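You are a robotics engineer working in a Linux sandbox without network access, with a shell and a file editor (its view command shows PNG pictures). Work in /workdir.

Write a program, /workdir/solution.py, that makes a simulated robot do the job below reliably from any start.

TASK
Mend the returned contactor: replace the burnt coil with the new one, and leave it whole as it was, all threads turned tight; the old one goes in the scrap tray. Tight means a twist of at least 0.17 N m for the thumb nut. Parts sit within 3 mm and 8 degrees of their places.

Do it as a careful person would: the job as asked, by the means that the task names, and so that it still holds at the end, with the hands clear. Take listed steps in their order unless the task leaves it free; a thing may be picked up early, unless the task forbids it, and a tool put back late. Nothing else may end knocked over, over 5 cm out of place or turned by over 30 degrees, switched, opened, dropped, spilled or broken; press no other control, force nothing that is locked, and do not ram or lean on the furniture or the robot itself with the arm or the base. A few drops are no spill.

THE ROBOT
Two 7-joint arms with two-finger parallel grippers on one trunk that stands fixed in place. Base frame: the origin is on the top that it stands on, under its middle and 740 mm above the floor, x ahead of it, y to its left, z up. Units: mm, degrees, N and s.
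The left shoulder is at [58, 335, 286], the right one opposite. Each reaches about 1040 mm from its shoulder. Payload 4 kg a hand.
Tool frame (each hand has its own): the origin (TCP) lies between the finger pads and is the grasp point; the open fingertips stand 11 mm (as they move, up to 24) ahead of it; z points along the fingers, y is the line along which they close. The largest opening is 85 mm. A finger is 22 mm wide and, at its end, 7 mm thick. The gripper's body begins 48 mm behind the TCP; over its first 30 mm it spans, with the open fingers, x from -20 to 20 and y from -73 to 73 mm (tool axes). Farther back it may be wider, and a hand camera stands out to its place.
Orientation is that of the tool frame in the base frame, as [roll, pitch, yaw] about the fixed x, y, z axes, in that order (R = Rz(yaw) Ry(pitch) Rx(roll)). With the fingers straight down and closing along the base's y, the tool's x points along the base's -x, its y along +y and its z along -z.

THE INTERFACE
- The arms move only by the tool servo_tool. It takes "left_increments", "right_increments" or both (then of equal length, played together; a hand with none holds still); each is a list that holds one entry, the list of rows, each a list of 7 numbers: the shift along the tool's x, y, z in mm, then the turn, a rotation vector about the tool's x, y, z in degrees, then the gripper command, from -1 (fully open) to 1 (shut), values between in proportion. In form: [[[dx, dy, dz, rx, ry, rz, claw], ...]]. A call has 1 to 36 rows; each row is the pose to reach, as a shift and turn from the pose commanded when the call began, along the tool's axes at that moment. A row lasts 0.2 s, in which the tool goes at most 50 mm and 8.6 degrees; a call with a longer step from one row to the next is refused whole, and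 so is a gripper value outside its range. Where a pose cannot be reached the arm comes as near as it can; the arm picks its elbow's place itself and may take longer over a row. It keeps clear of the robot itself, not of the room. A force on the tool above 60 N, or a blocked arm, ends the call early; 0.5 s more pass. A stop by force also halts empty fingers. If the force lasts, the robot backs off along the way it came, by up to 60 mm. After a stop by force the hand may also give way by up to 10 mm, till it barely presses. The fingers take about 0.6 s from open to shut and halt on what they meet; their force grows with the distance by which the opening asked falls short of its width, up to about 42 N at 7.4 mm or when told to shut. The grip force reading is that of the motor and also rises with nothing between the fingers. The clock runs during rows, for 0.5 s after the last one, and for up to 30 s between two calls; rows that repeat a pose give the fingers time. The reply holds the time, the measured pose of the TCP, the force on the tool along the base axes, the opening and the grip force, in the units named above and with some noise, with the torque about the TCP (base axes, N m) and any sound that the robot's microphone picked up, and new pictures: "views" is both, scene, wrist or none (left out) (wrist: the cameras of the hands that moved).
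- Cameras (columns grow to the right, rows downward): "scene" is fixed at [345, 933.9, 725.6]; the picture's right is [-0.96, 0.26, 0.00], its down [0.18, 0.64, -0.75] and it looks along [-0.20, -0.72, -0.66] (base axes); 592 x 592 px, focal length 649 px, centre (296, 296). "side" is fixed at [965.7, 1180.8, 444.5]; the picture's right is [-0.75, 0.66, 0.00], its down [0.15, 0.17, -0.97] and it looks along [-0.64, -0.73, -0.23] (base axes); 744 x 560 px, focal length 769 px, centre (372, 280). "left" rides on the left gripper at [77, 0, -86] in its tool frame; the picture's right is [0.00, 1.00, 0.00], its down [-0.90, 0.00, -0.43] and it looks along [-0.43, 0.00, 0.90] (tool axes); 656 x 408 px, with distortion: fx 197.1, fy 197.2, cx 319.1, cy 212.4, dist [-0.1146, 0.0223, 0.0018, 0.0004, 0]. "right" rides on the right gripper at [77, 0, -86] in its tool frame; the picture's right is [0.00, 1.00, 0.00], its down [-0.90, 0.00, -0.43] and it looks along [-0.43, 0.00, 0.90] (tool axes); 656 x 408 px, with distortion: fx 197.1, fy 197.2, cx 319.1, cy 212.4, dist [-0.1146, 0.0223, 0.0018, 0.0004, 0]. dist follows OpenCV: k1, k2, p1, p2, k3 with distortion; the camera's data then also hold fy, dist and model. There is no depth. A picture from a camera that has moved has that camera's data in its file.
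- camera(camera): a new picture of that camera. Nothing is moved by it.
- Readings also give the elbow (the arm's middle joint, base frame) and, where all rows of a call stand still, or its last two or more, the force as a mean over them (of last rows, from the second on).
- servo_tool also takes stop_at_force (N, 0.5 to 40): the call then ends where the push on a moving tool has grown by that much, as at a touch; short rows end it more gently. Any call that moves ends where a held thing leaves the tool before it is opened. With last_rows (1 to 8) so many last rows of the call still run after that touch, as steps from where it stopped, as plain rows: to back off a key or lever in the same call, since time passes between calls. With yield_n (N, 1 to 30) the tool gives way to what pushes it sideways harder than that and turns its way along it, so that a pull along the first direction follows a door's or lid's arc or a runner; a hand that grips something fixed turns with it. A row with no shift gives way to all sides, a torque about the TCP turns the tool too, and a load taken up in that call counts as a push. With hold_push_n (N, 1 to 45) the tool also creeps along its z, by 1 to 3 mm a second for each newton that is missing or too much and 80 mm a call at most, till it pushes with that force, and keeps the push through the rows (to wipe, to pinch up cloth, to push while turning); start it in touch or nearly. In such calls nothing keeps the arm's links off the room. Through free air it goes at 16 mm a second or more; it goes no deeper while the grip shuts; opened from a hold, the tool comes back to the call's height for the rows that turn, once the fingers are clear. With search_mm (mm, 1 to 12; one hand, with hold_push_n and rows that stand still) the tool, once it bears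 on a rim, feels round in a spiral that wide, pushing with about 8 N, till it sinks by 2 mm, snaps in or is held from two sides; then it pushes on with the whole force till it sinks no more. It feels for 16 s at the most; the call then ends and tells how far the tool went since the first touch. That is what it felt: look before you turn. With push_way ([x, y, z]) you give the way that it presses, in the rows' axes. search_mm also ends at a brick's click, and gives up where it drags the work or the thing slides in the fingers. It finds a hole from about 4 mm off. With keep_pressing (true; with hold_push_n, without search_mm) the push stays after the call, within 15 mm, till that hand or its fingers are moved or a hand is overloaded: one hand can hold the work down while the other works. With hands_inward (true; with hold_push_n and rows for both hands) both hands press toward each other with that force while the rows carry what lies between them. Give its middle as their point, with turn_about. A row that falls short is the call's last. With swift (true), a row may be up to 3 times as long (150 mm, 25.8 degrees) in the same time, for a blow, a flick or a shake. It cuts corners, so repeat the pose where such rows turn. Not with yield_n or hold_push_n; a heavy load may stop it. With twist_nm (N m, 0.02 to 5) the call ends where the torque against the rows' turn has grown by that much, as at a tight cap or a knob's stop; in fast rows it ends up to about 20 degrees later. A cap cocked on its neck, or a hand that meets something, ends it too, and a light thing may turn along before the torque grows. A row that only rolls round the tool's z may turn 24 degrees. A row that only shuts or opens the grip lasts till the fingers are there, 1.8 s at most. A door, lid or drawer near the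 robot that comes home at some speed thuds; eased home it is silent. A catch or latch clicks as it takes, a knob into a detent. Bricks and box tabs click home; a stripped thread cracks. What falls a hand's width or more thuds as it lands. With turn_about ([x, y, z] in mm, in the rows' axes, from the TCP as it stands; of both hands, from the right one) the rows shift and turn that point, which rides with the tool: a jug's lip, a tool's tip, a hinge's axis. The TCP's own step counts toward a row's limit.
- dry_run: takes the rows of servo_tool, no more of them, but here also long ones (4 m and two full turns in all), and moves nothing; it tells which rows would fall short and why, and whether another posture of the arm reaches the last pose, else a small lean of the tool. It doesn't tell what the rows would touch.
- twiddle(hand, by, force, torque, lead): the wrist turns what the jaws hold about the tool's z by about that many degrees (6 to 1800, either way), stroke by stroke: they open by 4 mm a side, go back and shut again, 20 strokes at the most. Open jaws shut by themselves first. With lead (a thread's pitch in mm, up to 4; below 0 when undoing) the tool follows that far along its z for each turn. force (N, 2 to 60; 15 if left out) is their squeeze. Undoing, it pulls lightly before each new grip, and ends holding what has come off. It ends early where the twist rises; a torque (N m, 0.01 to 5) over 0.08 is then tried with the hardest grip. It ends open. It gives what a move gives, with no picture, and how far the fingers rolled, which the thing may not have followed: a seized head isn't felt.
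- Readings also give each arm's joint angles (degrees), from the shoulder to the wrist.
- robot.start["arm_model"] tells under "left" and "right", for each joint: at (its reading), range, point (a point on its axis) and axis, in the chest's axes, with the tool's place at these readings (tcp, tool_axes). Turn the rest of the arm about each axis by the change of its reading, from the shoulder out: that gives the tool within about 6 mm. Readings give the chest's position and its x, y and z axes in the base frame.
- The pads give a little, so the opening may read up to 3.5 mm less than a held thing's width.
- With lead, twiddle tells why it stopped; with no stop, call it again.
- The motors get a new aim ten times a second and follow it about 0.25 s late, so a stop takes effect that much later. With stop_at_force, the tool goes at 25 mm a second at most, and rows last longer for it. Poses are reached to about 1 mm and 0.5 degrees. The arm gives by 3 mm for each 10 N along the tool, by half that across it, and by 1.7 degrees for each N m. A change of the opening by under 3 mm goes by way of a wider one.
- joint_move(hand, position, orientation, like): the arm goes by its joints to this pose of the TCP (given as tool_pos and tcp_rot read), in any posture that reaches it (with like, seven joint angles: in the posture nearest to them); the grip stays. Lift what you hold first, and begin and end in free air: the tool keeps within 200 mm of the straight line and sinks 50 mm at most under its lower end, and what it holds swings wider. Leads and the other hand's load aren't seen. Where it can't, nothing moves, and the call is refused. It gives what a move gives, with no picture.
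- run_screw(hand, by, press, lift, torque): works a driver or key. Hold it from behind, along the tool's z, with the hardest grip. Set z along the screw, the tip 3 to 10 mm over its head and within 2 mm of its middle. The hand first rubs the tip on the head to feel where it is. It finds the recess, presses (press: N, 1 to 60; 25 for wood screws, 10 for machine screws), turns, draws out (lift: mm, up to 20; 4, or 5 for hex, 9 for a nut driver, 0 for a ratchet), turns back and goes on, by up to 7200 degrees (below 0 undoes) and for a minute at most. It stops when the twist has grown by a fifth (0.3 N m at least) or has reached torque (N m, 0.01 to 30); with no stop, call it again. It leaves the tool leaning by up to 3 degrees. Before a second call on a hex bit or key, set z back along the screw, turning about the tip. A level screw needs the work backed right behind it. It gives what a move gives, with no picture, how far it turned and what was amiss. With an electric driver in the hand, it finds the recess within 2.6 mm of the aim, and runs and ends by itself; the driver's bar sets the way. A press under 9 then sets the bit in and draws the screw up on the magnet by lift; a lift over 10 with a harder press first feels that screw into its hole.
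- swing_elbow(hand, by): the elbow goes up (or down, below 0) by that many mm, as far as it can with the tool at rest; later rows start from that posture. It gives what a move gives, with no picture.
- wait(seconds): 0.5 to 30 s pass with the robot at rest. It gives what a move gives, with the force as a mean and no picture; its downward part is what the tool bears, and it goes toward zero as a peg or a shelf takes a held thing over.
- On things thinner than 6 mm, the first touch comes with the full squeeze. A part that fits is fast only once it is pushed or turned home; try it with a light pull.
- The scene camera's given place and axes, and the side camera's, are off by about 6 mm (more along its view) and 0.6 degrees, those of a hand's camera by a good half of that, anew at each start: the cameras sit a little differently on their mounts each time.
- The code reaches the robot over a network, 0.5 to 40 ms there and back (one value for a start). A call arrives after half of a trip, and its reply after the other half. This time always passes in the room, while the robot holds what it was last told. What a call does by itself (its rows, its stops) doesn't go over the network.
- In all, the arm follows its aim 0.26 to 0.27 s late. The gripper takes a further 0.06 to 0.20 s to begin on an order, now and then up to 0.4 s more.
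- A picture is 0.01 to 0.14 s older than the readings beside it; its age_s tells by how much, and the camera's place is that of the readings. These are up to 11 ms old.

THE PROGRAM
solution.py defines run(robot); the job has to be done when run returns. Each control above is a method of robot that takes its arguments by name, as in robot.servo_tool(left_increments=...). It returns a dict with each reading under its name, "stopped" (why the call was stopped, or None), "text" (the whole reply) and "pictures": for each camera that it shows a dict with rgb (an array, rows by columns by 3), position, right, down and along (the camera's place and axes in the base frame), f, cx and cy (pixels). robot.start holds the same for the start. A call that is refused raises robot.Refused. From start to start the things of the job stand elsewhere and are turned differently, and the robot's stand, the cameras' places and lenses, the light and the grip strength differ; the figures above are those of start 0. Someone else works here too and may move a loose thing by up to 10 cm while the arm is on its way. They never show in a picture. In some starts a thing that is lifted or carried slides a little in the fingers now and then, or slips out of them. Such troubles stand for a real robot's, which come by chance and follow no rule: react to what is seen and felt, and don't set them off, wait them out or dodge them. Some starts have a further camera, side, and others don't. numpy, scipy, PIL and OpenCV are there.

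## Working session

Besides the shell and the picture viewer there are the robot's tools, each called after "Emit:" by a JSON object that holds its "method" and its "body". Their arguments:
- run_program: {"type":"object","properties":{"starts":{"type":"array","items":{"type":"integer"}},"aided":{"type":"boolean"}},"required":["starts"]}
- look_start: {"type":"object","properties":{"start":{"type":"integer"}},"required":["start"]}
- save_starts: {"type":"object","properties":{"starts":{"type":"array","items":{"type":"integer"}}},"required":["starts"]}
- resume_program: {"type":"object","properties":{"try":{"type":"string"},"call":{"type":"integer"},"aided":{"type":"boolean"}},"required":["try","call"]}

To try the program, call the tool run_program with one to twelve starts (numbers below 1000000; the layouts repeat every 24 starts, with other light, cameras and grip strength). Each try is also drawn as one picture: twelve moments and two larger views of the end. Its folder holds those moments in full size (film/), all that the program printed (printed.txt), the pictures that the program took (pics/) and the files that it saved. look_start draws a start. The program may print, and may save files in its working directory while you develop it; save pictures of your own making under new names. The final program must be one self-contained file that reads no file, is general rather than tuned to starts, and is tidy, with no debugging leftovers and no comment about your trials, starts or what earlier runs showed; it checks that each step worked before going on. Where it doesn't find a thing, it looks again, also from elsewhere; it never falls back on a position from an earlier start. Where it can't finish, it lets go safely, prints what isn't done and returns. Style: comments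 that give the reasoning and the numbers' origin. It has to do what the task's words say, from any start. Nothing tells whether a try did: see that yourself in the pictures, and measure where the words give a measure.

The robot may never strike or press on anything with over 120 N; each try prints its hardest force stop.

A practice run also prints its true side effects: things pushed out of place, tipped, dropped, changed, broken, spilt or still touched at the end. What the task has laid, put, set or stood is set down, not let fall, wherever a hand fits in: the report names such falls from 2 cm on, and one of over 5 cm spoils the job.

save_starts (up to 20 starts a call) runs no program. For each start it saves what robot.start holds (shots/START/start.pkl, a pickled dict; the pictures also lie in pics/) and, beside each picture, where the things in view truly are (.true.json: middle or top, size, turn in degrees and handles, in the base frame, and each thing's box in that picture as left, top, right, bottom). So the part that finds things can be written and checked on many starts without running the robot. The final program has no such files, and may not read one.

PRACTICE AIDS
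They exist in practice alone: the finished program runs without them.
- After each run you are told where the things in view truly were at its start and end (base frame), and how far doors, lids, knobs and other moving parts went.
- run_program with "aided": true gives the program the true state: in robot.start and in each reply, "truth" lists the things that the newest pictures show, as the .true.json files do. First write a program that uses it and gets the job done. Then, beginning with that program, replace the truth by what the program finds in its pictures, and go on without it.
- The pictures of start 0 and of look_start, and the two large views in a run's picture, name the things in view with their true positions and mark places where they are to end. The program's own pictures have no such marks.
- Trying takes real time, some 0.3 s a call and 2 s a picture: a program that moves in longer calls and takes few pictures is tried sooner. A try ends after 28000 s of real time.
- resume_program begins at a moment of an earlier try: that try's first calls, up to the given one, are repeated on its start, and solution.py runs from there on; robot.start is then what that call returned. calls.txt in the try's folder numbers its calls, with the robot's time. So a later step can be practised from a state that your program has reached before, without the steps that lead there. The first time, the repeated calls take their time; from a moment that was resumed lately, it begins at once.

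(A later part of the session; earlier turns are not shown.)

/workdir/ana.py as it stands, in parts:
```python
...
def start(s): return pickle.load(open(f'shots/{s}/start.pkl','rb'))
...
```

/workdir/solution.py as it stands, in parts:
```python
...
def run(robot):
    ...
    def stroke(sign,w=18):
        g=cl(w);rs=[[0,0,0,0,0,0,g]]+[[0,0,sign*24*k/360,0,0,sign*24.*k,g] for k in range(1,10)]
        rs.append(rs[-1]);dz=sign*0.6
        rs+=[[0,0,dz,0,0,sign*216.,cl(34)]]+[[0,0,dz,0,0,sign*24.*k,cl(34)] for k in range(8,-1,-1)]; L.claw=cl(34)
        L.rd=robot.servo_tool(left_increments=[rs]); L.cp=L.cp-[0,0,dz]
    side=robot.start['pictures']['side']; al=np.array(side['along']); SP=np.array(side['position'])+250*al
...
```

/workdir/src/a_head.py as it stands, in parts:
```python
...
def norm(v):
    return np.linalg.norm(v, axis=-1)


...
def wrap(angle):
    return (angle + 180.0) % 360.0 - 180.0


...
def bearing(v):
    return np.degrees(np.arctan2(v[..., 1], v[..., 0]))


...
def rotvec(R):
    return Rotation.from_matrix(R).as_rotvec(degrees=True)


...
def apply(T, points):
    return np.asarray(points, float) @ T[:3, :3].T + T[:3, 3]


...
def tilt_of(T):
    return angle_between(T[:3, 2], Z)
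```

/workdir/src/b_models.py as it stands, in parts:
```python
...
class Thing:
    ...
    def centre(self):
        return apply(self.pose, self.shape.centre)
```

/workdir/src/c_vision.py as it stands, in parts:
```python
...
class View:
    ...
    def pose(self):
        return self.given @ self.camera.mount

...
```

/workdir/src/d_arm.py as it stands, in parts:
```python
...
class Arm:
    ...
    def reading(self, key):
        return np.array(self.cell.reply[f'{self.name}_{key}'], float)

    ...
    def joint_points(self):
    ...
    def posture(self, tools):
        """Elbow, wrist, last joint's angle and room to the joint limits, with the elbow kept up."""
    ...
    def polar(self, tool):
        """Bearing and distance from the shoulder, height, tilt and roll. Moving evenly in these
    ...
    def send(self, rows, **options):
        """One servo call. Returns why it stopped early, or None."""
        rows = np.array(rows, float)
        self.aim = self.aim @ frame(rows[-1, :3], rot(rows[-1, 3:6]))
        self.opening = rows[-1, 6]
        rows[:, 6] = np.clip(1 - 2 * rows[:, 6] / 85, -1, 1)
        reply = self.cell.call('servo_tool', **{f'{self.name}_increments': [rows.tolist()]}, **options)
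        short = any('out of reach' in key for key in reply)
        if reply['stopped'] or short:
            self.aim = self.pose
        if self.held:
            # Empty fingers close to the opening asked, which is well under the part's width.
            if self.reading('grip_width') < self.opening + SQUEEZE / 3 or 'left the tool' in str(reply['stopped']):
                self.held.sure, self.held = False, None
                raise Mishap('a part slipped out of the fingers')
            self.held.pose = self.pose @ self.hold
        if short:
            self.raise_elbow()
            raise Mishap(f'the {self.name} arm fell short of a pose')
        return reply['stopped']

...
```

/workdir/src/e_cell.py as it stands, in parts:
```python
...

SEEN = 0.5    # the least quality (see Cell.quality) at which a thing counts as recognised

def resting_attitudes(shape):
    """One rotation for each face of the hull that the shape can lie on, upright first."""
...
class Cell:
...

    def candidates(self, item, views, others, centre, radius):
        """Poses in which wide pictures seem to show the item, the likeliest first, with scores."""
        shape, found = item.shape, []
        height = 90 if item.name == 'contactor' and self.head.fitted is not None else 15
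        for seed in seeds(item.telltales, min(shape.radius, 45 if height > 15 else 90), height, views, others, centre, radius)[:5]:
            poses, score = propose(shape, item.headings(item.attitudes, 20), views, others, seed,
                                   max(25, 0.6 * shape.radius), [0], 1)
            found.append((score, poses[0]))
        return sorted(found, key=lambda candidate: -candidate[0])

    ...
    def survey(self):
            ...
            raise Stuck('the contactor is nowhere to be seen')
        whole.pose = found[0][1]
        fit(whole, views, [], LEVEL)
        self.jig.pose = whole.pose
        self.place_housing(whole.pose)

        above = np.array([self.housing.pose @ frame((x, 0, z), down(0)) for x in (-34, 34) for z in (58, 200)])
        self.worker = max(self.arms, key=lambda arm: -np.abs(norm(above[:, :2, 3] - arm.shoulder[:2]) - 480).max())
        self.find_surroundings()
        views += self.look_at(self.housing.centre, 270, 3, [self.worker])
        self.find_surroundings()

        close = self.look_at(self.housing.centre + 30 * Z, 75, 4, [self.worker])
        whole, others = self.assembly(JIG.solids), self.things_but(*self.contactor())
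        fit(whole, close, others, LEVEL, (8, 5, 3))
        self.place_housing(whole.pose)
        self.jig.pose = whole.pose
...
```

```bash
cd /workdir; head -c 29000 src/f_job.py
```

```text
# ---------------------------------------------------------------------------
# Planning one pick and place.
# ---------------------------------------------------------------------------

# grasp: the tool's pose in the part's frame. goal: where the part goes. last: whether that ends its journey.
Grasp = namedtuple('Grasp', 'arm pose width opening cost')
Step = namedtuple('Step', 'grasp goal last')
APPROACH = 60    # the straight run into and out of a grasp


def width_across(shape, axis):
    return np.ptp(shape.hull @ axis)


def flips_needed(R):
    """Quarter turns between a part's attitude and upright; more if neither x nor y can be the hinge."""
    tilt = angle_between(R[2], Z)
    return (tilt > 25) + (tilt > 110) + 0.6 * (tilt > 25 and np.abs(R[2, :2]).min() > 0.25)


class Planner:
    def __init__(self, cell):
        self.cell = cell
        self.bad_spots = []

    def spots(self, part):
        """Free places on the bench near the contactor, the best first."""
        cell = self.cell
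        local = np.array(list(itertools.product(range(-280, 281, 20), range(-120, 141, 20), [0])), float)
        places, reach = apply(cell.jig.pose, local) * (1, 1, 0), norm(part.shape.size[:2]) / 2
        # The bench's edge is in front, and a nut can roll.
        cost = norm(local) + np.maximum(0, -local[:, 1]) * (1.5 if part.shape is NUT else 0.3)
        free = gaps(places[:, None] + 5 * Z, reach, cell.things_but(part) + cell.fixtures()) > 22
        for spot in self.bad_spots:
            free &= norm(places[:, :2] - spot[:2]) > reach + 30
        # Unknown things and the bench's edge show as something other than bare bench.
        ring = places[:, None] + np.array([rot(turn * Z) @ X * r for turn in range(0, 360, 30) for r in (reach / 2, reach + 15)])
        bare = np.zeros(ring.shape[:2], bool)
        for view in cell.overview:
            uv, inside = view.project(ring)
            light, red, yellow = np.moveaxis(colour_of(sample(view.tone, uv)), -1, 0)
            bare |= inside & (view.trace([], ring)[1] < 0) & (np.abs(light) < 0.4) & (np.hypot(red, yellow) < 0.05)
        cost += 400 * (1 - bare.mean(1))
        order = [i for i in np.argsort(cost) if free[i]]
        return places[order], cost[order]

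    def bench_goals(self, part, attitudes, count):
        """Poses on the bench in these attitudes, turned every way, and their costs."""
        places, costs = self.spots(part)
        picked = []
        for i, place in enumerate(places):
            if len(picked) < count and all(norm(place - places[k]) > (25 if len(picked) < count / 2 else 60) for k in picked):
                picked.append(i)
        turns = [self.cell.jig.pose[:3, :3] @ rot(yaw * Z) @ R for R in attitudes for yaw in range(0, 360, 30)]
        return (np.array([self.resting(part, R, places[i]) for i in picked for R in turns]),
                np.repeat(costs[picked], len(turns)))

    @staticmethod
    def resting(part, R, place):
        """The pose with this rotation in which the part stands on that place."""
        hull = (part.shape.hull - part.shape.centre) @ R.T
        return frame(place - R @ part.shape.centre - hull[:, 2].min() * Z, R)

    def goals(self, part, where):
        """The poses that would end a part's journey, and their costs."""
        cell = self.cell
        if where == 'seat':
            turns = range(0, 360, part.symmetry)
            poses = np.array([cell.housing.pose @ part.seat @ frame(R=rot(turn * Z)) for turn in turns])
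            return poses, np.zeros(len(poses))
        if where == 'aside':
            return self.bench_goals(part, [np.eye(3)], 40)
        # In the tray any side may be up, and a slight tilt lets an arm reach closer to its column.
        options = list(itertools.product((0, -32, 32), (0, -18, 18), range(0, 360, 30), ((0, 0), (12, 0), (-12, 0), (0, 12), (0, -12))))
        attitudes = [np.eye(3)] + [R for R in part.attitudes[1:] if angle_between(R[2], part.pose[2, :3]) < 50]
        poses = [cell.tray.pose @ self.resting(part, rot((*tilt, 0)) @ rot(yaw * Z) @ R, np.array([x, y, 4]))
                 for R in attitudes for x, y, yaw, tilt in options]
        return np.array(poses), np.tile([norm([x, y]) + 4 * norm(tilt) for x, y, _, tilt in options], len(attitudes))

    def obstacles(self, part, in_housing):
        """The fingers are known to fit round a part that is in its place."""
        return self.cell.things_but(part, *(self.cell.contactor() if in_housing else []))

    def grasps(self, part, pose, fitting, arms):
        """The ways to take the part where it lies: with fitting, only those from straight above it."""
        shape, options = part.shape, []
        upright = tilt_of(pose) < 25
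        if upright:
            options += [(frame(part.grip, down(heading)), width_across(shape, Y), 0.0)
                        for heading in range(0, 360, min(part.symmetry, 180))]
        if not fitting:
            pinches = part.pinches
            if shape is NUT:    # any diameter will do that is level
                level = unit(np.cross(pose[2, :3], Z))
                axes = [level] if abs(pose[2, 2]) < 0.97 else [rot(turn * Z) @ X for turn in range(0, 180, 30)]
                pinches = [(axis, pinches[0][1]) for axis in axes]
            for (axis, point), side, lean in itertools.product(pinches, (1, -1), range(-45, 46, 15)):
                if abs(pose[2, :3] @ axis) > 0.7:
                    continue
                width, y = width_across(shape, axis), side * axis
                z = rot(lean * y) @ unit(np.cross(y, np.cross(y, pose[2, :3])))
                # The pads are 37 mm long; near the bench only their lower corner can reach the part.
                surface = -shape.cast(point - 100 * z, z[None])[0][0] + 100 if shape is HEAD else 0
                for rank, (overlap, aside) in enumerate(((11, 0), (6, 0), (3, 4), (2, 7))):
                    x = np.cross(y, z)
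                    tip = point + min(overlap, 30 - surface) * z + aside * x * np.sign(pose[2, :3] @ x)
                    options.append((frame(tip - fingertip(width) * z, np.column_stack([x, y, z])), width,
                                    30 + 0.3 * abs(lean) + 12 * rank))
        if not options:
            return []
        in_housing = part.fitted is not None and pose is part.pose
        things, found = self.obstacles(part, in_housing), []
        tools = pose @ np.array([option[0] for option in options])
        for arm in arms:
            room = np.min([arm.posture(t)[3] for t in (tools, backed(tools, APPROACH), shifted(tools, 50 * Z))], axis=0)
            taken = set()
            for i in np.flatnonzero(room > 0):
                grasp, width, cost = options[i]
                key = tuple(np.round(grasp[:3, :3], 2).ravel())
                if key in taken or arm.clearance(tools[i:i + 1], width, things)[0] < 0.8:
                    continue
                run_in = np.array([backed(tools[i], d) for d in (0, APPROACH / 3, APPROACH)])
                for play in (22, 14, 8):
                    gap = arm.clearance(run_in, min(85, width + play), things, bench=False)
                    if gap.min() > 2 and gap[-1] > 6:
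                        cost += 2 * (22 - play) + 3 * max(0, 12 - gap.min()) + 3 * max(0, 12 - room[i])
                        found.append(Grasp(arm, grasp, width, min(85, width + play), cost + 40 * (arm is not self.cell.worker)))
                        taken.add(key)
                        break
        return found

    def steps(self, part, grasps, goals, costs, in_housing=False):
        """The pairs of grasp and goal that the arm can carry out, the cheapest first."""
        things, options = self.obstacles(part, in_housing), []
        for grasp in grasps:
            tools = goals @ grasp.pose
            ways = (tools, shifted(tools, 100 * Z)) if in_housing else (tools, shifted(tools, 30 * Z), backed(tools, APPROACH))
            room = np.min([grasp.arm.posture(t)[3] for t in ways], axis=0)
            start = (part.pose @ grasp.pose)[None]
            roll = np.abs(grasp.arm.posture(tools)[2] - grasp.arm.posture(start)[2])
            total = costs + grasp.cost + 3 * np.maximum(0, 12 - room) + roll / 8 + angle_between(tools[:, :3, 2], -Z) / 2
            if in_housing and part.shape is NUT:    # from the side, the stud shows under the nut
                total += 30 * np.abs(tools[:, :3, 0] @ self.cell.housing.pose[:3, 0])
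            options += [(total[i], grasp, i) for i in np.flatnonzero((room > 0) & (np.abs(tools[:, 2, 1]) < 0.3))]
        options.sort(key=lambda option: option[0])
        for _, grasp, i in options[:1500]:
            arm, tool = grasp.arm, goals[i] @ grasp.pose
            # Fingers that meet the bench just before the part does may let go there.
            if arm.clearance(tool[None], grasp.width, things)[0] > -1.5:
                run_out = np.array([backed(tool, d) for d in (0, APPROACH / 3, APPROACH)])
                if arm.clearance(run_out, grasp.opening, things, bench=False).min() > 7:
                    yield grasp, goals[i]

    def direct(self, part, pose, where, goals, grasps=None):
        fitting = where == 'seat' or (part.fitted is not None and pose is part.pose)
        if grasps is None:
            grasps = self.grasps(part, pose, fitting, [self.cell.worker] if fitting else self.cell.arms)
        elif fitting:
            grasps = [g for g in grasps if g.arm is self.cell.worker and g.pose[2, 2] < -0.96
                      and (abs(g.pose[1, 1]) > 0.9 or part.shape is NUT)]
        return next(self.steps(part, grasps, *goals, where == 'seat'), None)

    def plan(self, part, where, held=None):
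        """The next move: to the goal if one grasp will do, else to a better place or attitude."""
        cell, goals = self.cell, self.goals(part, where)
        step = self.direct(part, part.pose, where, goals, [held] if held else None)
        if step:
            return Step(*step, True)

        def moves(pose, grasps, fewer_than):
            """Moves onto the bench, in the order of the flips that are still needed afterwards."""
            attitudes = [R for R in resting_attitudes(part.shape) if part.shape is not NUT] or part.attitudes
            for flips in sorted({flips_needed(R) for R in attitudes if flips_needed(R) < fewer_than}):
                stops = self.bench_goals(part, [R for R in attitudes if flips_needed(R) == flips], 16)
                for move in itertools.islice(self.steps(part, grasps, *stops), 60 if flips == 0 else 8):
                    yield flips, move

        fitting = part.fitted is not None
        grasps = [held] if held else self.grasps(part, part.pose, fitting, [cell.worker] if fitting else cell.arms)
        now, fallback = flips_needed(part.pose[:3, :3]), None
        for flips, (grasp, pose) in moves(part.pose, grasps, now + 0.7):
            if where == 'aside' or self.direct(part, pose, where, goals):
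                return Step(grasp, pose, False)
            if flips and next(moves(pose, self.grasps(part, pose, False, cell.arms), flips), None):
                return Step(grasp, pose, False)
            fallback = fallback or Step(grasp, pose, False)
        if fallback is None:
            raise Mishap(f'the {part.name} lies where the fingers cannot take it')
        return fallback


# ---------------------------------------------------------------------------
# The job.
# ---------------------------------------------------------------------------

THREAD = 6.2     # turns between a tight nut and a free one; the pitch is 1 mm
TIGHT = 0.28     # N m: clear of the 0.17 asked by four times the torque reading's noise


class Job:
    def __init__(self, robot):
        self.cell = Cell(robot)
        self.planner = Planner(self.cell)
        self.grasp = None

    def persist(self, action, *arguments, tries=4):
        """Repeats an action till it ends without a mishap."""
        for _ in range(tries):
            try:
                return action(*arguments)
            except Mishap as mishap:
                trouble = mishap
                print(f'Trying again: {mishap}.')
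                self.withdraw()
        raise Stuck(str(trouble))

    def withdraw(self):
        """Lets things come to rest, and takes empty hands straight back out of wherever they are."""
        self.cell.call('wait', seconds=1.5)
        for arm in self.cell.arms:
            with contextlib.suppress(Mishap):
                arm.aim = arm.pose
                if not arm.held and arm.opening < arm.reading('grip_width') - 1:
                    arm.set_fingers(arm.reading('grip_width') + 12)
                for _ in range(4):
                    if arm.held or arm.clearance(arm.aim[None], arm.opening, self.cell.things_but())[0] > 25:
                        break
                    if arm.aim[2, 3] < 200:
                        arm.slide(backed(arm.aim, 30), 10)

    # -- picking and placing ------------------------------------------------------

    def measure(self, part, arm):
        """Checks from the hand that a part is still where it was. Returns how far it was off."""
        view, before = arm.look(), part.centre
        if part.fitted is None:
            return self.cell.confirm(part, [view])
        self.cell.track_contactor([view])
        self.cell.confirm(part, [view])
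        return norm(part.centre - before)

    def close_in(self, part, grasp):
        """Brings the open fingers round a part, looking before and after in case it has been moved."""
        arm = grasp.arm
        if abs(arm.opening - grasp.opening) > 1:
            arm.set_fingers(grasp.opening)
        above = max(APPROACH, 145 - part.pose[2, 3] - part.grip[2] if part.fitted is not None else 0)
        self.cell.make_way(arm, [part.pose @ grasp.pose])
        arm.travel(backed(part.pose @ grasp.pose, above))
        self.measure(part, arm)
        tool = part.pose @ grasp.pose
        arm.settle(backed(tool, above), 0.8)
        if arm.slide(tool, 5, force=5) and norm(arm.pose[:3, 3] - tool[:3, 3]) > 3:
            part.sure = False
            raise Mishap(f'the fingers met something beside the {part.name}')
        if self.measure(part, arm) > 3:
            raise Mishap(f'the {part.name} has shifted')
        arm.settle(part.pose @ grasp.pose, 0.4)

    def take(self, part, grasp):
        """Shuts the fingers on the part, which that centres between them."""
        arm = grasp.arm
        # The pads give, so the opening may read up to 3.5 mm under the part's width.
        if not -6 < arm.set_fingers(grasp.width - SQUEEZE) - grasp.width < 2.5:
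            arm.set_fingers(grasp.opening)
            part.sure = False
            raise Mishap(f'the fingers did not close on the {part.name}')
        arm.held, arm.hold, self.grasp = part, inv(grasp.pose), grasp

    def pick(self, part, grasp):
        arm = grasp.arm
        self.close_in(part, grasp)
        self.take(part, grasp)
        self.lift(arm)

    def lift(self, arm):
        """Straight up: out of the housing and over its studs, or off the bench."""
        part, cell = arm.held, self.cell
        low = apply(part.pose, part.shape.hull)[:, 2].min()
        inside = HOUSING.distance(apply(inv(cell.housing.pose), part.centre * (1, 1, 0) + 15 * Z)) < 15
        goal = shifted(arm.aim, (max(130 - low, 10) if inside else 35) * Z)
        part.fitted = None
        if inside:
            arm.slide(shifted(arm.aim, min(part.entry + 3, goal[2, 3] - arm.aim[2, 3]) * Z), 3)
        arm.slide(goal, 10)

    def check_hold(self, arm, view):
        """Measures how the part sits in the fingers, as it may have slid."""
        part = arm.held
        view = copy.copy(view)
        view.near = [thing for thing in view.near if thing.name != 'held']
        others, tool, results = self.cell.things_but(), arm.pose, []
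        for slide in ((0, 0, 0), (0, 0, 6), (5, 0, 0), (-5, 0, 0)):
            part.pose = tool @ shifted(arm.hold, slide)
            fit(part, [view], others, PINCHED, (8, 5, 3, 2, 2), tool[:3, :3])
            results.append((self.cell.quality(part, [view], others), part.pose))
            if results[0][0] > SEEN + 0.2:
                break
        score, part.pose = max(results, key=lambda result: result[0])
        if score > 0.8 * SEEN:
            arm.hold = inv(tool) @ part.pose

    def release(self, arm):
        part, arm.held = arm.held, None
        arm.set_fingers(self.grasp.opening)
        return part

    def set_down(self, part, step, in_tray):
        cell, arm = self.cell, step.grasp.arm
        goal, tray = step.goal, cell.tray.pose
        cell.make_way(arm, [goal @ inv(arm.hold)])
        arm.travel(shifted(goal @ inv(arm.hold), (45 if in_tray else 25) * Z))
        view = arm.look()
        self.check_hold(arm, view)
        if in_tray:
            cell.confirm(cell.tray, [view])
            goal = cell.tray.pose @ inv(tray) @ goal
        tool = goal @ inv(arm.hold)
        if arm.posture(tool[None])[3][0] < -3 or norm(rotvec(tool[:3, :3] @ arm.aim[:3, :3].T)) > 20:
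            tool = self.planner.resting(part, part.pose[:3, :3], apply(goal, part.shape.centre) * (1, 1, 0) + 4 * in_tray * Z) @ inv(arm.hold)
        arm.slide(shifted(tool, (arm.aim[2, 3] - tool[2, 3]) * Z), 5)
        touched = arm.slide(shifted(tool, 5 * Z), 5, force=4) or arm.slide(shifted(tool, -6 * Z), 1, force=3)
        if not touched or arm.pose[2, 3] - tool[2, 3] > 6:
            arm.slide(shifted(arm.aim, 35 * Z), 10)
            self.planner.bad_spots.append(goal[:3, 3])
            cell.tray.sure &= not in_tray
            raise Mishap(f'the place for the {part.name} is not clear')
        self.release(arm)
        flat = min(resting_attitudes(part.shape), key=lambda R: angle_between(R[2], part.pose[2, :3]))[2]
        R = swing(part.pose[:3, :3] @ flat, Z) @ part.pose[:3, :3]
        part.pose = self.planner.resting(part, R, part.centre * (1, 1, 0) + 4 * in_tray * Z)
        arm.slide(backed(arm.aim, APPROACH), 15)
        with contextlib.suppress(Mishap):
            cell.confirm(part, [arm.look()])

    def insert(self, part, step):
        """Lowers the held part into its place, feeling round if it catches."""
        cell, arm = self.cell, step.grasp.arm
        turn = frame(R=(inv(cell.housing.pose) @ step.goal)[:3, :3])

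        def tool_at(rise, x=0.0, y=0.0):
            return cell.housing.pose @ frame((x, y, rise)) @ part.seat @ turn @ inv(arm.hold)

        # A part is tight on the stud only after turning; till then it rests on the thread's start.
        home, clear = THREAD * (part.shape is NUT), 132 - part.seat[2, 3]
        cell.make_way(arm, [tool_at(0)])
        views = []
        # From straight above, the held part hides much of the housing.
        for tool in (tool_at(clear + 5) @ frame(-50 * X), tool_at(clear)):
            if not views and arm.route(tool) is None:
                continue
            arm.travel(tool)
            views.append(arm.look())
        self.check_hold(arm, views[-1])
        cell.track_contactor(views)
        arm.slide(tool_at(clear), 5)
        rise = part.entry + 3
        try:
            if arm.slide(tool_at(rise), 5, force=5):
                raise Mishap(f'the {part.name} met something above its place')
            views.append(arm.look())
            self.check_hold(arm, views[-1])
            before = cell.housing.pose
            cell.track_contactor(views[-1:])
            if norm(cell.housing.pose[:3, 3] - before[:3, 3]) < 2:
                cell.track_contactor(views)
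            offsets = [(0, 0, 0)] + [r * rot(a * Z) @ X for r in (0.7, 1.4) for a in (0, 180, 90, 270, 45, 225, 135, 315)]
            for x, y, _ in offsets:
                arm.settle(tool_at(rise, x, y), 0.2)
                touched = arm.slide(tool_at(home - 4, x, y), 1.2, force=4)
                height = (inv(cell.housing.pose) @ part.pose)[2, 3] - part.seat[2, 3]
                if height < home + 2.5:
                    break
                rise = height + 2
            else:
                raise Mishap(f'the {part.name} does not go in')
        except Mishap:
            if arm.held:
                arm.slide(shifted(arm.aim, (clear + part.seat[2, 3] - part.pose[2, 3]) * Z), 5)
            raise
        self.release(arm)
        part.fitted = shifted(part.seat @ turn, home * Z)
        cell.place_housing(cell.housing.pose)
        arm.slide(shifted(arm.aim, (165 - arm.aim[2, 3]) * Z), 12)
        self.check_seat(part, arm, home)

    def check_seat(self, part, arm, rise=0.0):
        cell, view = self.cell, arm.look()
        cell.track_contactor([view])
        seat, others = part.pose, cell.things_but(part)
        fit(part, [view], others, (2, 2, 2, 3, 3, 3))
        off, score = inv(seat) @ part.pose, cell.quality(part, [view], others)
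        part.pose = seat
        if score < SEEN or norm(off[:3, 3]) > 3 or tilt_of(off) > 6:
            part.sure = False
            raise Mishap(f'the {part.name} does not sit right')

    def move(self, part, where):
        """Takes a part 'aside', into the 'tray' or to its 'seat', by as many steps as that needs."""
        cell = self.cell
        for _ in range(8):
            arm = next((arm for arm in cell.arms if arm.held), None)
            if where == 'tray' and not cell.tray.sure:
                self.find(cell.tray)
            if not arm and not part.sure:
                cell.locate(part)
            if where == 'aside' and not arm and JIG.distance(apply(inv(cell.jig.pose), part.centre)) > 15 \
                    and part.centre[2] < 55:
                return
            step = self.planner.plan(part, where, self.grasp._replace(pose=inv(arm.hold)) if arm else None)
            if not arm:
                self.pick(part, step.grasp)
            if step.last and where == 'seat':
                return self.insert(part, step)
            self.set_down(part, step, step.last and where == 'tray')
            if step.last and where == 'tray':
                if not part.sure:
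                    cell.locate(part)
                if (np.abs(apply(inv(cell.tray.pose), part.centre)) < (68, 53, 32)).all():
                    return
        raise Mishap(f'the {part.name} could not be brought to its place')

    def find(self, item):
        cell = self.cell
        if item.pose is None or not cell.examine(item, item.centre, cell.things_but(item)):
            cell.search(item)

    # -- the thumb nuts -------------------------------------------------------------

    def nut_grasp(self, nut, undoing):
        """The grasp at the start of the longest stroke that the arm has room for, and its angle."""
        arm, headings = self.cell.worker, np.arange(0, 360, 6)
        grasps = np.array([frame(nut.grip, down(heading)) for heading in headings])
        tools = nut.pose @ grasps
        _, _, roll, room = arm.posture(tools)
        free = (room > 8) & (arm.clearance(tools, 45, self.planner.obstacles(nut, True)) > 12)
        runs = [list(run) for ok, run in itertools.groupby(np.argsort(roll), lambda i: free[i]) if ok]
        run = max(runs, key=len, default=[])
        if len(run) < 6:
            raise Stuck('there is no room to turn a thumb nut')
        while len(run) > 37:    # 216 degrees, there and back, fit into one call
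            run.pop(0 if abs(roll[run[0]]) > abs(roll[run[-1]]) else -1)
        width = width_across(NUT, Y)
        return Grasp(arm, grasps[run[0 if undoing else -1]], width, width + 20, 0), 6.0 * (len(run) - 1)

    def stroke(self, nut, arm, angle, stride=24, **options):
        """Grips the nut, turns it by the angle (clockwise above zero), lets go and turns back."""
        shut, wide = width_across(NUT, Y) - 6, width_across(NUT, Y) + 10
        turns = np.linspace(0, angle, int(np.ceil(abs(angle) / stride)) + 1)
        raised = nut.fitted[2, 3] - nut.seat[2, 3]
        sink = raised - np.clip(raised - turns / 360, 0, THREAD)
        rows = [[0, 0, z, 0, 0, turn, shut] for z, turn in zip(sink, turns)]
        rows.append(rows[-1])
        back = np.linspace(angle, 0, int(np.ceil(abs(angle) / 24)) + 1)
        rows += [[0, 0, sink[-1], 0, 0, turn, wide] for turn in back]
        stopped = arm.send(rows, **options)
        if not stopped:
            nut.fitted = shifted(nut.fitted, -sink[-1] * Z)
            nut.pose = self.cell.housing.pose @ nut.fitted
        return stopped

    def unscrew(self, nut):
        cell = self.cell
        if not nut.sure:
            cell.locate(nut)
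        if nut.fitted is None:
            return
        grasp, angle = self.nut_grasp(nut, undoing=True)
        arm = grasp.arm
        self.close_in(nut, grasp)
        left = 360 * (THREAD - (nut.fitted[2, 3] - nut.seat[2, 3]) + 0.5)
        for _ in range(8):
            while left > 1:
                if self.stroke(nut, arm, -min(angle, left)):
                    raise Mishap('the hand was stopped while undoing a thumb nut')
                left -= min(angle, left)
            # A light pull tells whether it is off its thread; a harder one would lift the housing.
            tool = arm.aim
            self.take(nut, grasp)
            if not arm.slide(shifted(tool, 5 * Z), 0.5, force=3):
                return self.lift(arm)
            arm.settle(tool, 0.5)
            self.release(arm)
            left = 360
        raise Stuck('a thumb nut does not come off')

    def tighten(self, nut):
        cell = self.cell
        if not nut.sure:
            cell.locate(nut)
        if nut.fitted is None:
            self.move(nut, 'seat')
        grasp, angle = self.nut_grasp(nut, undoing=False)
        arm = grasp.arm
        self.close_in(nut, grasp)
        rest, turned_by = arm.reading('ft_torque')[2], 0
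        while turned_by < 360 * (THREAD + 4):
            # The stop acts 0.25 s late, so the last turn is taken slowly.
            fast = nut.fitted[2, 3] - nut.seat[2, 3] > 0.6 + angle / 360
            stroke = angle - 30 if not fast else angle
            stroke = min(stroke, 168) if not fast else stroke
            start = arm.aim
            turned_by += stroke
            if not self.stroke(nut, arm, stroke, 24 if fast else 7, twist_nm=0.2 if fast else 0.12):
                continue
            if self.draw_up(arm, start, angle, rest):
                break
            arm.set_fingers(grasp.opening)
            self.roll_to(arm, start)
        else:
            raise Mishap('a thumb nut does not get tight')
        arm.set_fingers(grasp.opening)
        arm.slide(shifted(arm.aim, 40 * Z), 12)
        nut.fitted = frame(nut.seat[:3, 3], nut.fitted[:3, :3])
        self.check_seat(nut, arm)

    def draw_up(self, arm, start, angle, rest):
        """Turns on in small steps with the hardest grip. Says whether the twist reached TIGHT."""
        arm.set_fingers(0)
        left = angle - (rotvec(start[:3, :3].T @ arm.aim[:3, :3])[2] + 30) % 360 + 30
        for _ in range(int(min(left, 45) / 3)):
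            twist = abs(arm.reading('ft_torque')[2] - rest)
            if twist > TIGHT:
                self.cell.call('wait', seconds=0.5)
                if abs(arm.reading('ft_torque')[2] - rest) > TIGHT - 0.04:
                    return True
            arm.send([[0, 0, 0, 0, 0, 3, 0]])
        return False

    @staticmethod
    def roll_to(arm, tool):
        """Turns back to the start of a stroke, the way it came."""
        turn = (rotvec(tool[:3, :3].T @ arm.aim[:3, :3])[2] + 30) % 360 - 30
        arm.send([[0, 0, 0, 0, 0, -t, arm.opening] for t in np.linspace(0, turn, 12)])
        arm.settle(tool, 0.4)

    # -- all of it --------------------------------------------------------------------

    def tasks(self):
        cell = self.cell
        tasks = [('find the contactor', cell.survey), ('find the new coil', self.find, cell.new_coil)]
        for nut in cell.nuts:
            tasks += [('undo a thumb nut', self.unscrew, nut), ('lay the nut aside', self.move, nut, 'aside')]
        tasks += [('lift off the head', self.move, cell.head, 'aside'),
                  ('lift out the armature', self.move, cell.armature, 'aside'),
                  ('put the burnt coil in the scrap tray', self.move, cell.burnt_coil, 'tray')]
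        tasks += [(f'fit the {part.name}', self.move, part, 'seat') for part in (cell.new_coil, cell.armature, cell.head)]
        return tasks + [('put on and tighten a thumb nut', self.tighten, nut) for nut in cell.nuts]

    def let_go(self):
        """Sets down whatever is still held, and raises the hands."""
        cell = self.cell
        for arm in cell.arms:
            with contextlib.suppress(Mishap, Stuck):
                if arm.held:
                    self.set_down(arm.held, self.planner.plan(arm.held, 'aside', self.grasp._replace(pose=inv(arm.hold))), False)
            with contextlib.suppress(Mishap):
                if arm.held:
                    arm.slide(shifted(arm.aim, -arm.aim[2, 3] * Z), 3, force=3)
                    self.
```

```bash
cd /workdir; tail -n 30 src/f_job.py; cat vt.py ana.py sv.py montage.py devlib.py; ls runs | tail -20; df -h /workdir | tail -1; nproc; free -m
```

```text
    def let_go(self):
        """Sets down whatever is still held, and raises the hands."""
        cell = self.cell
        for arm in cell.arms:
            with contextlib.suppress(Mishap, Stuck):
                if arm.held:
                    self.set_down(arm.held, self.planner.plan(arm.held, 'aside', self.grasp._replace(pose=inv(arm.hold))), False)
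            with contextlib.suppress(Mishap):
                if arm.held:
                    arm.slide(shifted(arm.aim, -arm.aim[2, 3] * Z), 3, force=3)
                    self.release(arm)
        self.withdraw()
        for arm in cell.arms:
            with contextlib.suppress(Mishap):
                if arm.aim[2, 3] < 220:
                    arm.travel(shifted(arm.aim, (240 - arm.aim[2, 3]) * Z))


def run(robot):
    job = Job(robot)
    tasks = job.tasks()
    try:
        while tasks:
            job.persist(*tasks[0][1:], tries=8)
            tasks.pop(0)
        print('The contactor is mended.')
    except (Stuck, robot.Refused) as reason:
        print(f'Stopped: {reason}. Not done: ' + '; '.join(task[0] for task in tasks) + '.')
    job.let_go()
import sys,glob,pickle,time
for f in ('a_head','b_models','c_vision'): exec(compile(open(f'/workdir/src/{f}.py').read(),f,'exec'))
from sv import load,tags
from montage import *
np.set_printoptions(precision=2,suppress=True,linewidth=170)
SH={'new coil':NEW_COIL,'burnt coil':BURNT_COIL,'sprung armature':ARMATURE,'contact head':HEAD,'thumb nut':NUT,'magnet housing':HOUSING,'repair jig':JIG,'spare coil kit board':BOARD,'scrap tray':TRAY}
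def from_truth(truth):
    out=[]
    for t in truth:
        if 'centre' in t and t['name'] in SH:
            sh=SH[t['name']]; R=rot(t['yaw']*Z); c=sh.centre.copy()
            if 'coil' in t['name'] and 'kit' not in t['name']: c[2]=16.5
            th=Thing(t['name'],sh,frame(np.array(t['centre'])-R@c,R)); th.tilt=t['tilt']
            if abs(th.pose[2,3])<1.1: th.pose[2,3]=0
            th.true=th.pose.copy(); out.append(th)
    return out
def mkview(s,cam):
    T=frame(*s['pose']); v=View(s['pic'],cam,[Thing('fingers',finger_shape(s['w']),T)]); v.tool=T; v.rgb=s['pic']['rgb']; return v
def overlay(v,things,others=(),size=500,centre=None,half=None):
    c=things[0].centre if centre is None else centre
    uv=v.project(c)[0]; h=half or things[0].shape.radius/v.pixel(c)*1.15; k=size/(2*h)
    M=np.array([[k,0,size/2-k*uv[0]],[0,k,size/2-k*uv[1]]])
    im=cv2.warpAffine(v.rgb,M,(size,size),flags=cv2.INTER_CUBIC); im=(255*(im/255.)**.75).astype('u1')
    for th in things:
        p,a,f,px,cl=match_edges(v,th,[t for t in (*things,*others) if t is not th],2)
        for q,r,c_ in zip(v.project(p)[0],f/px,cl):
            q=M[:,:2]@q+M[:,2]; cv2.circle(im,(int(q[0]*16),int(q[1]*16)),24,(0,255,0) if abs(r)<.8 and c_>.4 else (255,0,255),-1,cv2.LINE_AA,4)
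    return Image.fromarray(im)
def diff(a,b):
    D=inv(b)@a; return np.r_[D[:3,3],rotvec(D[:3,:3])]
import json,glob,pickle,numpy as np
def truth(s):
    T={}
    for f in glob.glob(f'shots/{s}/pics/*.true.json'):
        for t in json.load(open(f))['things']:
            if 'centre' in t: T[t['name']]=t
    return T
def start(s): return pickle.load(open(f'shots/{s}/start.pkl','rb'))
S=[s for s in range(24) if s!=15]
if __name__=='__main__':
  for s in S:
    T=truth(s); h=T['contact head']; c=np.array(h['centre'][:2]); a=np.radians(h['yaw']); R=np.array([[np.cos(a),np.sin(a)],[-np.sin(a),np.cos(a)]])
    o=f'{s:2d} '
    for n in ('coil change leaflet','new coil','spare coil kit board','scrap tray','yellow box'):
        if n in T: o+=f" {n[:6]} {str((R@(np.array(T[n]['centre'][:2])-c)).round().astype(int)):11s} {(T[n]['yaw']-h['yaw']+180)%360-180:5.0f}"
        else: o+=' '*25
    print(o, 'pole',(R@(-c)).round(), 'L',(R@([60,330]-c)).round())
import sys,pickle,glob,cv2
from montage import *
def load(run,i):
    s=pickle.load(open(glob.glob(f'/workdir/runs/{run}*/keep')[0]+f'/{i:03d}.pkl','rb')); s['pic']['rgb']=cv2.imdecode(s['pic']['rgb'],1); return s
def tags(run): return [pickle.load(open(f,'rb'))['tag'] for f in sorted(glob.glob(glob.glob(f'/workdir/runs/{run}*/keep')[0]+'/*.pkl'))]
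if __name__=='__main__':
    if len(sys.argv)==2: print(' '.join(f'{i}:{t}' for i,t in enumerate(tags(sys.argv[1])))); sys.exit()
    I=[int(i) for i in sys.argv[2].split(',')]
    box=tuple(map(int,sys.argv[3:7])); S=[load(sys.argv[1],i) for i in I]
    montage([Image.fromarray(s['pic']['rgb']).crop(box) for s in S],'pics/m.png',int(sys.argv[8]),int(sys.argv[7]),[f"{i} {s['tag']}" for i,s in zip(I,S)])
from PIL import Image, ImageDraw
import sys
def montage(files, out, cols, w, labels=None):
    ims=[Image.open(f).convert('RGB') if isinstance(f,str) else f for f in files]
    h=int(ims[0].height*w/ims[0].width)
    rows=(len(ims)+cols-1)//cols
    M=Image.new('RGB',(cols*w,rows*h))
    for i,im in enumerate(ims):
        im=im.resize((w,h),Image.LANCZOS)
        ImageDraw.Draw(im).text((3,3),str(labels[i] if labels else files[i]),fill=(255,255,0))
        M.paste(im,((i%cols)*w,(i//cols)*h))
    M.save(out)
import numpy as np, os, json
from scipy.spatial.transform import Rotation as Rot
np.set_printoptions(precision=1,suppress=True)
def down(psi):
    c,s=np.cos(np.radians(psi)),np.sin(np.radians(psi))
    return np.array([[c,s,0],[s,-c,0],[0,0,-1.]])
STD=('t','stopped','pictures','text','truth','chest position','chest axes')
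class Hand:
    def __init__(s,robot,name,rd,claw=-1):
        s.r=robot;s.n=name;s.rd=rd;s.claw=claw;s.sync()
    def sync(s): s.cp,s.cR=s.pose()
    def pose(s):
        return np.array(s.rd[s.n+'_tool_pos']),Rot.from_euler('xyz',s.rd[s.n+'_tcp_rot'],degrees=True).as_matrix()
    def show(s,tag=''):
        r=s.rd;n=s.n
        extra={k:v for k,v in r.items() if k not in STD and not k.startswith(('left_','right_','arm_model')) and 'allow' not in k}
        print(tag,'t',r['t'],'p',r[n+'_tool_pos'],r[n+'_tcp_rot'],'F',r[n+'_ft_force'],'T',r[n+'_ft_torque'],'w',r[n+'_grip_width'],r[n+'_grip_force'],'q',np.array(r[n+'_joint angles']).round().astype(int),(r['stopped'] or '')[:70],{k:str(v)[:150] for k,v in extra.items() if not k.startswith('stopped in')} or '')
    def truth(s,*names):
        for t in s.rd.get('truth',[]):
            if 'centre' in t and (not names or any(n in t['name'] for n in names)): print('     ',t['name'],t['centre'],t['size'],t['yaw'],t['tilt'],t['foot_top_z'])
    def rows(s,p,R,step=40,claw=None):
        p0,R0=s.cp,s.cR
        d=R0.T@(np.array(p)-p0); w=Rot.from_matrix(R0.T@R).as_rotvec(degrees=True)
        n=int(max(1,np.ceil(np.linalg.norm(d)/step),np.ceil(np.linalg.norm(w)/8)))
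        if claw is not None: s.claw=claw
        return [[*map(float,d*k/n),*map(float,w*k/n),s.claw] for k in range(1,n+1)]
    def go(s,p,R=None,step=40,claw=None,hold=1,tag='go',**kw):
        if R is None: R=s.cR
        rows=s.rows(p,R,step,claw)
        s.rd=s.r.servo_tool(**{s.n+'_increments':[rows+[rows[-1]]*hold]},**kw)
        s.cp,s.cR=np.array(p,float),R
        if s.rd['stopped'] or 'hold_push_n' in kw or 'yield_n' in kw: s.sync()
        elif np.linalg.norm(s.pose()[0]-s.cp)>6: s.show('SHORT'); print(s.rd['text'][-300:]); raise SystemExit
        s.show(tag)
        return s.rd
    def fine(s,p,R=None,n=3,**kw):
        if R is None: R=s.cR
        for i in range(n):
            m,M=s.pose(); e=np.array(p)-m
            if np.abs(e).max()<0.25: break
            s.go(s.cp+e,R@M.T@s.cR,tag='fine',hold=0)
    def grip(s,w=None,claw=None,**kw):
        if claw is None: claw=1-2*w/85
        return s.go(s.cp,s.cR,claw=float(claw),hold=1,tag='grip',**kw)
    def call(s,name,**kw):
        s.rd=getattr(s.r,name)(**kw); s.sync(); s.show(name); return s.rd
015_start222
015_start246
015_start270
015_start294
015_start318
015_start342
015_start366
015_start390
015_start54
015_start6
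016_start174
016_start198
016_start246
016_start318
016_start414
016_start438
016_start54
016_start6
017_start54
017_start6
/dev/vda        252G  1.9G   80G   3% /
2
               total        used        free      shared  buff/cache   available
Mem:            3984         241        3836          13          60        3742
Swap:              0           0           0
```

```bash
cd /workdir; cat > build.py <<'EOF'
import sys
parts=['a_head','b_models','c_vision','d_arm','e_cell','f_job']
src=''.join(open(f'/workdir/src/{p}.py').read() for p in parts)
if len(sys.argv)>1 and sys.argv[1]=='dev':
    src+='\n\nDEV='+repr(dict(a.split('=',1) for a in sys.argv[2:]))+'\n'+open('/workdir/src/z_dev.py').read()
compile(src,'solution.py','exec')
open('/workdir/solution.py','w').write(src)
print(len(src.splitlines()),'lines')
EOF
cat > src/z_dev.py <<'EOF'
import os, time, pickle, traceback, functools
np.set_printoptions(precision=1, suppress=True, linewidth=200)
_LOG = open('log.txt', 'w', buffering=1)
os.makedirs('keep', exist_ok=True)
_S = dict(depth=0, n=0, pic=0, t=0.0, truth={}, cell=None, stack=[])
_NAMES = {'new coil': 'new coil', 'burnt coil': 'burnt coil', 'armature': 'sprung armature', 'head': 'contact head',
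          'thumb nut': 'thumb nut', 'housing': 'magnet housing', 'jig': 'repair jig', 'board': 'spare coil kit board',
          'scrap tray': 'scrap tray', 'leaflet': 'coil change leaflet'}


def _log(*a):
    print(f"{_S['t']:6.1f} {time.process_time():5.0f}c " + '  ' * _S['depth'] + ' '.join(str(x) for x in a), file=_LOG)


def _p(T):
    if T is None:
        return 'None'
    return f'{T[:3, 3]} yaw {bearing(T[:3, 0]):.1f} tilt {tilt_of(T):.1f}'


def _err(th):
    if th.pose is None:
        return f'{th.name}: unknown'
    ts = _S['truth'].get(_NAMES.get(th.name), [])
    o = f'{th.name}: c={th.centre} yaw {bearing(th.pose[:3, 0]):.1f} tilt {tilt_of(th.pose):.1f}'
    if ts:
        c = th.centre.copy()
        if 'coil' in th.name:
            c = apply(th.pose, th.shape.centre * (1, 1, 0) + 16.5 * Z)
        t = min(ts, key=lambda t: norm(c - t['centre']))
        o += f" | err {c - t['centre']} dyaw {wrap(bearing(th.pose[:3, 0]) - t['yaw']):.1f} true tilt {t['tilt']}"
    return o


def _short(a):
    if isinstance(a, Thing):
        return a.name
    if isinstance(a, Arm):
        return a.name
    if isinstance(a, Step):
        return f'Step({_short(a.grasp)} -> {_p(a.goal)} last={a.last})'
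    if isinstance(a, Grasp):
        return f'Grasp({a.arm.name} at {a.pose[:3, 3]} y={a.pose[:3, 1]} z={a.pose[:3, 2]} w={a.width:.1f} o={a.opening:.0f})'
    if isinstance(a, np.ndarray):
        return _p(a) if a.shape == (4, 4) else str(a) if a.size < 7 else f'arr{a.shape}'
    if isinstance(a, (list, tuple)):
        if a and isinstance(a[0], View):
            return 'views' + str([getattr(v, 'idx', '-') for v in a])
        return '[' + ', '.join(_short(x) for x in a) + ']' if len(a) < 4 else f'list{len(a)}'
    if isinstance(a, View):
        return f"view{getattr(a, 'idx', '-')}"
    if isinstance(a, (float, np.floating)):
        return f'{a:.2f}'
    return str(a)[:60]


def _trace(cls, name, quiet=False):
    f = getattr(cls, name)

    @functools.wraps(f)
    def g(self, *a, **k):
        head = f"{name}({', '.join(_short(x) for x in a)})"
        if not quiet:
            _log('>', head)
            _S['depth'] += 1
        _S['stack'].append(name + ':' + (a[0].name if a and isinstance(a[0], Thing) else ''))
        c0 = time.process_time()
        try:
            r = f(self, *a, **k)
        except Exception as e:
            _S['depth'] -= not quiet
            _S['stack'].pop()
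            _log('!', name, type(e).__name__, e)
            raise
        _S['depth'] -= not quiet
        _S['stack'].pop()
        th = [x for x in a if isinstance(x, Thing)]
        cell = _S['cell']
        extra = ''
        if name in ('track_contactor', 'survey'):
            extra = _err(cell.housing)
        elif name == 'check_hold':
            extra = _err(a[0].held) + f' hold {a[0].hold[:3, 3]} {rotvec(_S["job"].grasp.pose[:3, :3] @ a[0].hold[:3, :3])}'
        elif name == 'find_surroundings':
            for t in (cell.leaflet, cell.tray, cell.board, cell.new_coil):
                _log('   ', _err(t))
        elif th and name not in ('quality', 'candidates', 'recognise'):
            extra = _err(th[0])
        if name == 'candidates':
            r_ = ' '.join(f'{s:.2f}@{p[:2, 3]}/{bearing(p[:3, 0]):.0f}' for s, p in r)
        elif name == 'route':
            r_ = None if r is None else f'{len(r)} legs'
        else:
            r_ = _short(r)
        if name == 'route' and r is not None and time.process_time() - c0 < 1:
            return r
        _log('<' if not quiet else '=', head if quiet else name, '->', r_, extra, f'[{time.process_time() - c0:.1f}c]')
        return r
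    setattr(cls, name, g)


for _n in ('survey', 'find_surroundings', 'look_at', 'recognise', 'examine', 'search', 'locate', 'confirm', 'track_contactor'):
    _trace(Cell, _n)
_trace(Cell, 'candidates', True)
_trace(Arm, 'route', True)
_trace(Planner, 'plan', True)
for _n in ('withdraw', 'close_in', 'take', 'lift', 'check_hold', 'set_down', 'insert', 'check_seat', 'move', 'find', 'unscrew',
           'tighten', 'draw_up', 'let_go'):
    _trace(Job, _n)
_agreement = agreement


def agreement(thing, views, others):
    r = _agreement(thing, views, others)
    _log(f'. agree {thing.name} e={r[0]:.2f} c={r[1]:.2f} q={r[0] + r[1] / 2:.2f} at {_p(thing.pose)}')
    return r


_view_init = View.__init__


def _vi(self, picture, *a, **k):
    _view_init(self, picture, *a, **k)
    self.idx = picture.get('idx', '-')


View.__init__ = _vi


def _keep(reply, state):
    if 'truth' in reply:
        seen = {}
        for t in reply['truth']:
            if 'centre' in t:
                seen.setdefault(t['name'], []).append(t)
        _S['truth'].update(seen)
    for name, pic in (reply.get('pictures') or {}).items():
        pic['idx'] = _S['pic']
        cell = _S['cell']
        d = dict(tag='/'.join(_S['stack'][-2:]), cam=name, pic={**pic, 'rgb': cv2.imencode('.png', np.asarray(pic['rgb']))[1]},
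                 truth=reply.get('truth'), reply={k: v for k, v in state.items() if k not in ('pictures', 'truth', 'text')})
        if cell:
            d['poses'] = [(t.name, t.pose) for t in (cell.jig, cell.housing, cell.tray, cell.board, cell.leaflet, *cell.parts)]
            d['fitted'] = [p.fitted for p in cell.parts]
            d['mounts'] = {a.name: (a.camera.mount, a.camera.stiffness) for a in cell.arms}
            d['held'] = {a.name: (cell.parts.index(a.held), a.hold) for a in cell.arms if a.held}
        pickle.dump(d, open(f"keep/{_S['pic']:03d}.pkl", 'wb'))
        _S['pic'] += 1


class _Proxy:
    def __init__(self, robot):
        self._r, self.start, self.Refused = robot, robot.start, robot.Refused
        self._state = dict(robot.start)
        _keep(robot.start, self._state)

    def __getattr__(self, name):
        def call(**k):
            _S['n'] += 1
            try:
                r = getattr(self._r, name)(**k)
            except Exception as e:
                _log('REFUSED', name, e, str(k)[:600])
                raise
            self._state.update(r)
            _S['t'] = r.get('t', _S['t'])
            if name == 'camera':
                _log(f"#{_S['n']} picture {_S['pic']} {k['camera']}")
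            else:
                hand = k.get('hand') or ('left' if 'left_increments' in k else 'right')
                rows = k.get(hand + '_increments', [[]])[0]
                opt = {a: b for a, b in k.items() if 'increments' not in a and a != 'hand'}
                s = self._state
                _log(f"#{_S['n']} {name[:5]} {hand[0]} n={len(rows)} {np.array(rows[-1][:6]) if rows else ''} {opt or ''} ->",
                     np.array(s[hand + '_tool_pos']), np.array(s[hand + '_tcp_rot']), 'F', np.array(s[hand + '_ft_force']),
                     'T', s[hand + '_ft_torque'][2], 'w', s[hand + '_grip_width'], s[hand + '_grip_force'],
                     'q', np.array(s[hand + '_joint angles']).round().astype(int)[[2, 3, 5, 6]],
                     ('STOP ' + r['stopped'][:50]) if r.get('stopped') else '', 'SHORT' if any('out of reach' in a for a in r) else '',
                     ('HEARD ' + str(r['heard'])) if r.get('heard') else '')
            _keep(r, self._state)
            return r
        return call


_job_init, _tasks, _run = Job.__init__, Job.tasks, run


def _ji(self, robot):
    _job_init(self, robot)
    _S['cell'], _S['job'] = self.cell, self


Job.__init__ = _ji
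Job.tasks = lambda self: _tasks(self)[:int(DEV.get('tasks', 99))]
if 'extra' in DEV:
    exec(open('/workdir/src/' + DEV['extra']).read())


def print(*a, file=None, _print=print):
    _print(*a, file=file)
    if file is None:
        _log('PRINT', *a)


def run(robot):
    try:
        _run(_Proxy(robot))
    except Exception:
        _log(traceback.format_exc())
        print(traceback.format_exc()[-400:])
    _log('END')
EOF
python3 build.py dev tasks=2
cat > off.py <<'EOF'
import sys,glob,pickle,time
for f in ('a_head','b_models','c_vision','d_arm','e_cell','f_job'): exec(compile(open(f'/workdir/src/{f}.py').read(),f'/workdir/src/{f}.py','exec'))
from montage import *
import ana
np.set_printoptions(precision=1,suppress=True,linewidth=170)
class Fake:
    class Refused(Exception): pass
    def __init__(s,start): s.start=start
if __name__=='__main__':
    st=ana.start(6); print(st.keys()); print(st['arm_model']['left'])
    c=Cell(Fake(st))
    for p in c.parts: print(p.name,len(p.attitudes),[np.round(R[2],2).tolist() for R in p.attitudes], len(resting_attitudes(p.shape)))
    for a in c.arms:
        print(a.shoulder,a.polar(a.aim),a.posture(a.aim[None]),a.reading('joint angles'),a.reading('elbow'),a.joint_points()[3])
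EOF
python3 off.py
```

```text
2035 lines
dict_keys(['stopped', 'text', 't', 'left_tool_pos', 'left_tcp_rot', 'left_ft_force', 'left_ft_torque', 'left_grip_width', 'left_grip_force', 'left_joint angles', 'left_elbow', 'right_tool_pos', 'right_tcp_rot', 'right_ft_force', 'right_ft_torque', 'right_grip_width', 'right_grip_force', 'right_joint angles', 'right_elbow', 'chest position', 'chest axes', 'pictures', 'arm_model'])
{'at': [-9.72, 8.17, 28.09, 87.7, -3.86, 85.09, -142.09], 'range': [[-175.0, 175.0], [-126.0, 126.0], [-175.0, 175.0], [2.0, 145.0], [-175.0, 175.0], [-117.0, 117.0], [-175.0, 175.0]], 'point': [[60.0, 330.0, -128.3], [59.1, 335.3, 0.0], [87.5, 346.6, 208.3], [120.8, 346.6, 416.1], [288.6, 469.2, 397.8], [372.0, 533.8, 388.8], [372.1, 533.7, 221.3]], 'axis': [[0.0, 0.0, -1.0], [-0.1688, 0.9856, 0.0], [0.1401, 0.024, 0.9898], [-0.6083, 0.7909, 0.0669], [0.7862, 0.612, -0.0855], [-0.6143, 0.7891, -0.0001], [0.0001, 0.0, -1.0]], 'slides': [False, False, False, False, False, False, False], 'tcp': [372.1, 533.7, 79.3], 'tool_axes': [[-1.0, 0.0002, -0.0001], [0.0002, 1.0, 0.0], [0.0001, 0.0, -1.0]]}
thumb nut 4 [[0.0, 0.0, 1.0], [-0.13, 0.99, 0.0], [-0.1, 0.74, 0.66], [-0.0, 0.0, -1.0]] 36
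thumb nut 4 [[0.0, 0.0, 1.0], [-0.13, 0.99, 0.0], [-0.1, 0.74, 0.66], [-0.0, 0.0, -1.0]] 36
head 4 [[0.0, 0.0, 1.0], [1.0, 0.0, 0.0], [0.0, -1.0, 0.0], [-0.0, 0.0, -1.0]] 6
armature 9 [[0.0, 0.0, 1.0], [0.68, -0.61, -0.41], [0.68, 0.61, -0.41], [0.0, 0.88, 0.47], [-1.0, 0.0, 0.0], [0.68, -0.74, 0.0], [0.59, 0.0, -0.8], [-0.0, 0.0, -1.0], [0.68, 0.74, 0.0]] 16
burnt coil 8 [[0.0, 0.0, 1.0], [0.55, 0.83, 0.0], [-1.0, 0.0, 0.0], [1.0, 0.0, 0.0], [0.0, -1.0, 0.0], [0.0, 0.99, 0.15], [-0.55, 0.83, 0.0], [-0.0, 0.0, -1.0]] 8
new coil 8 [[0.0, 0.0, 1.0], [0.55, 0.83, 0.0], [-1.0, 0.0, 0.0], [1.0, 0.0, 0.0], [0.0, -1.0, 0.0], [0.0, 0.99, 0.15], [-0.55, 0.83, 0.0], [-0.0, 0.0, -1.0]] 8
[ 60.1 330.  285.9] [ 33.1 372.7 364.9   0.   -0.  146.9] (array([[110.3, 362.8, 702.6]]), array([[372.2, 533.7, 674.4]]), array([146.9]), array([21.1])) [  -9.7    8.2   28.1   87.7   -3.9   85.1 -142.1] [120.1 347.9 702.5] [121.1 346.6 702. ]
[  59.9 -330.   285.9] [ 50.9 494.9 353.4   0.1  -0.1 129. ] (array([[ 174. , -190.1,  666.2]]), array([[372.4,  53.3, 662.9]]), array([129.1]), array([22.7])) [ 54.1  25.3   5.9  65.3  -2.6  89.4 131.3] [ 172.4 -186.2  663.7] [ 170.1 -187.1  666. ]
```

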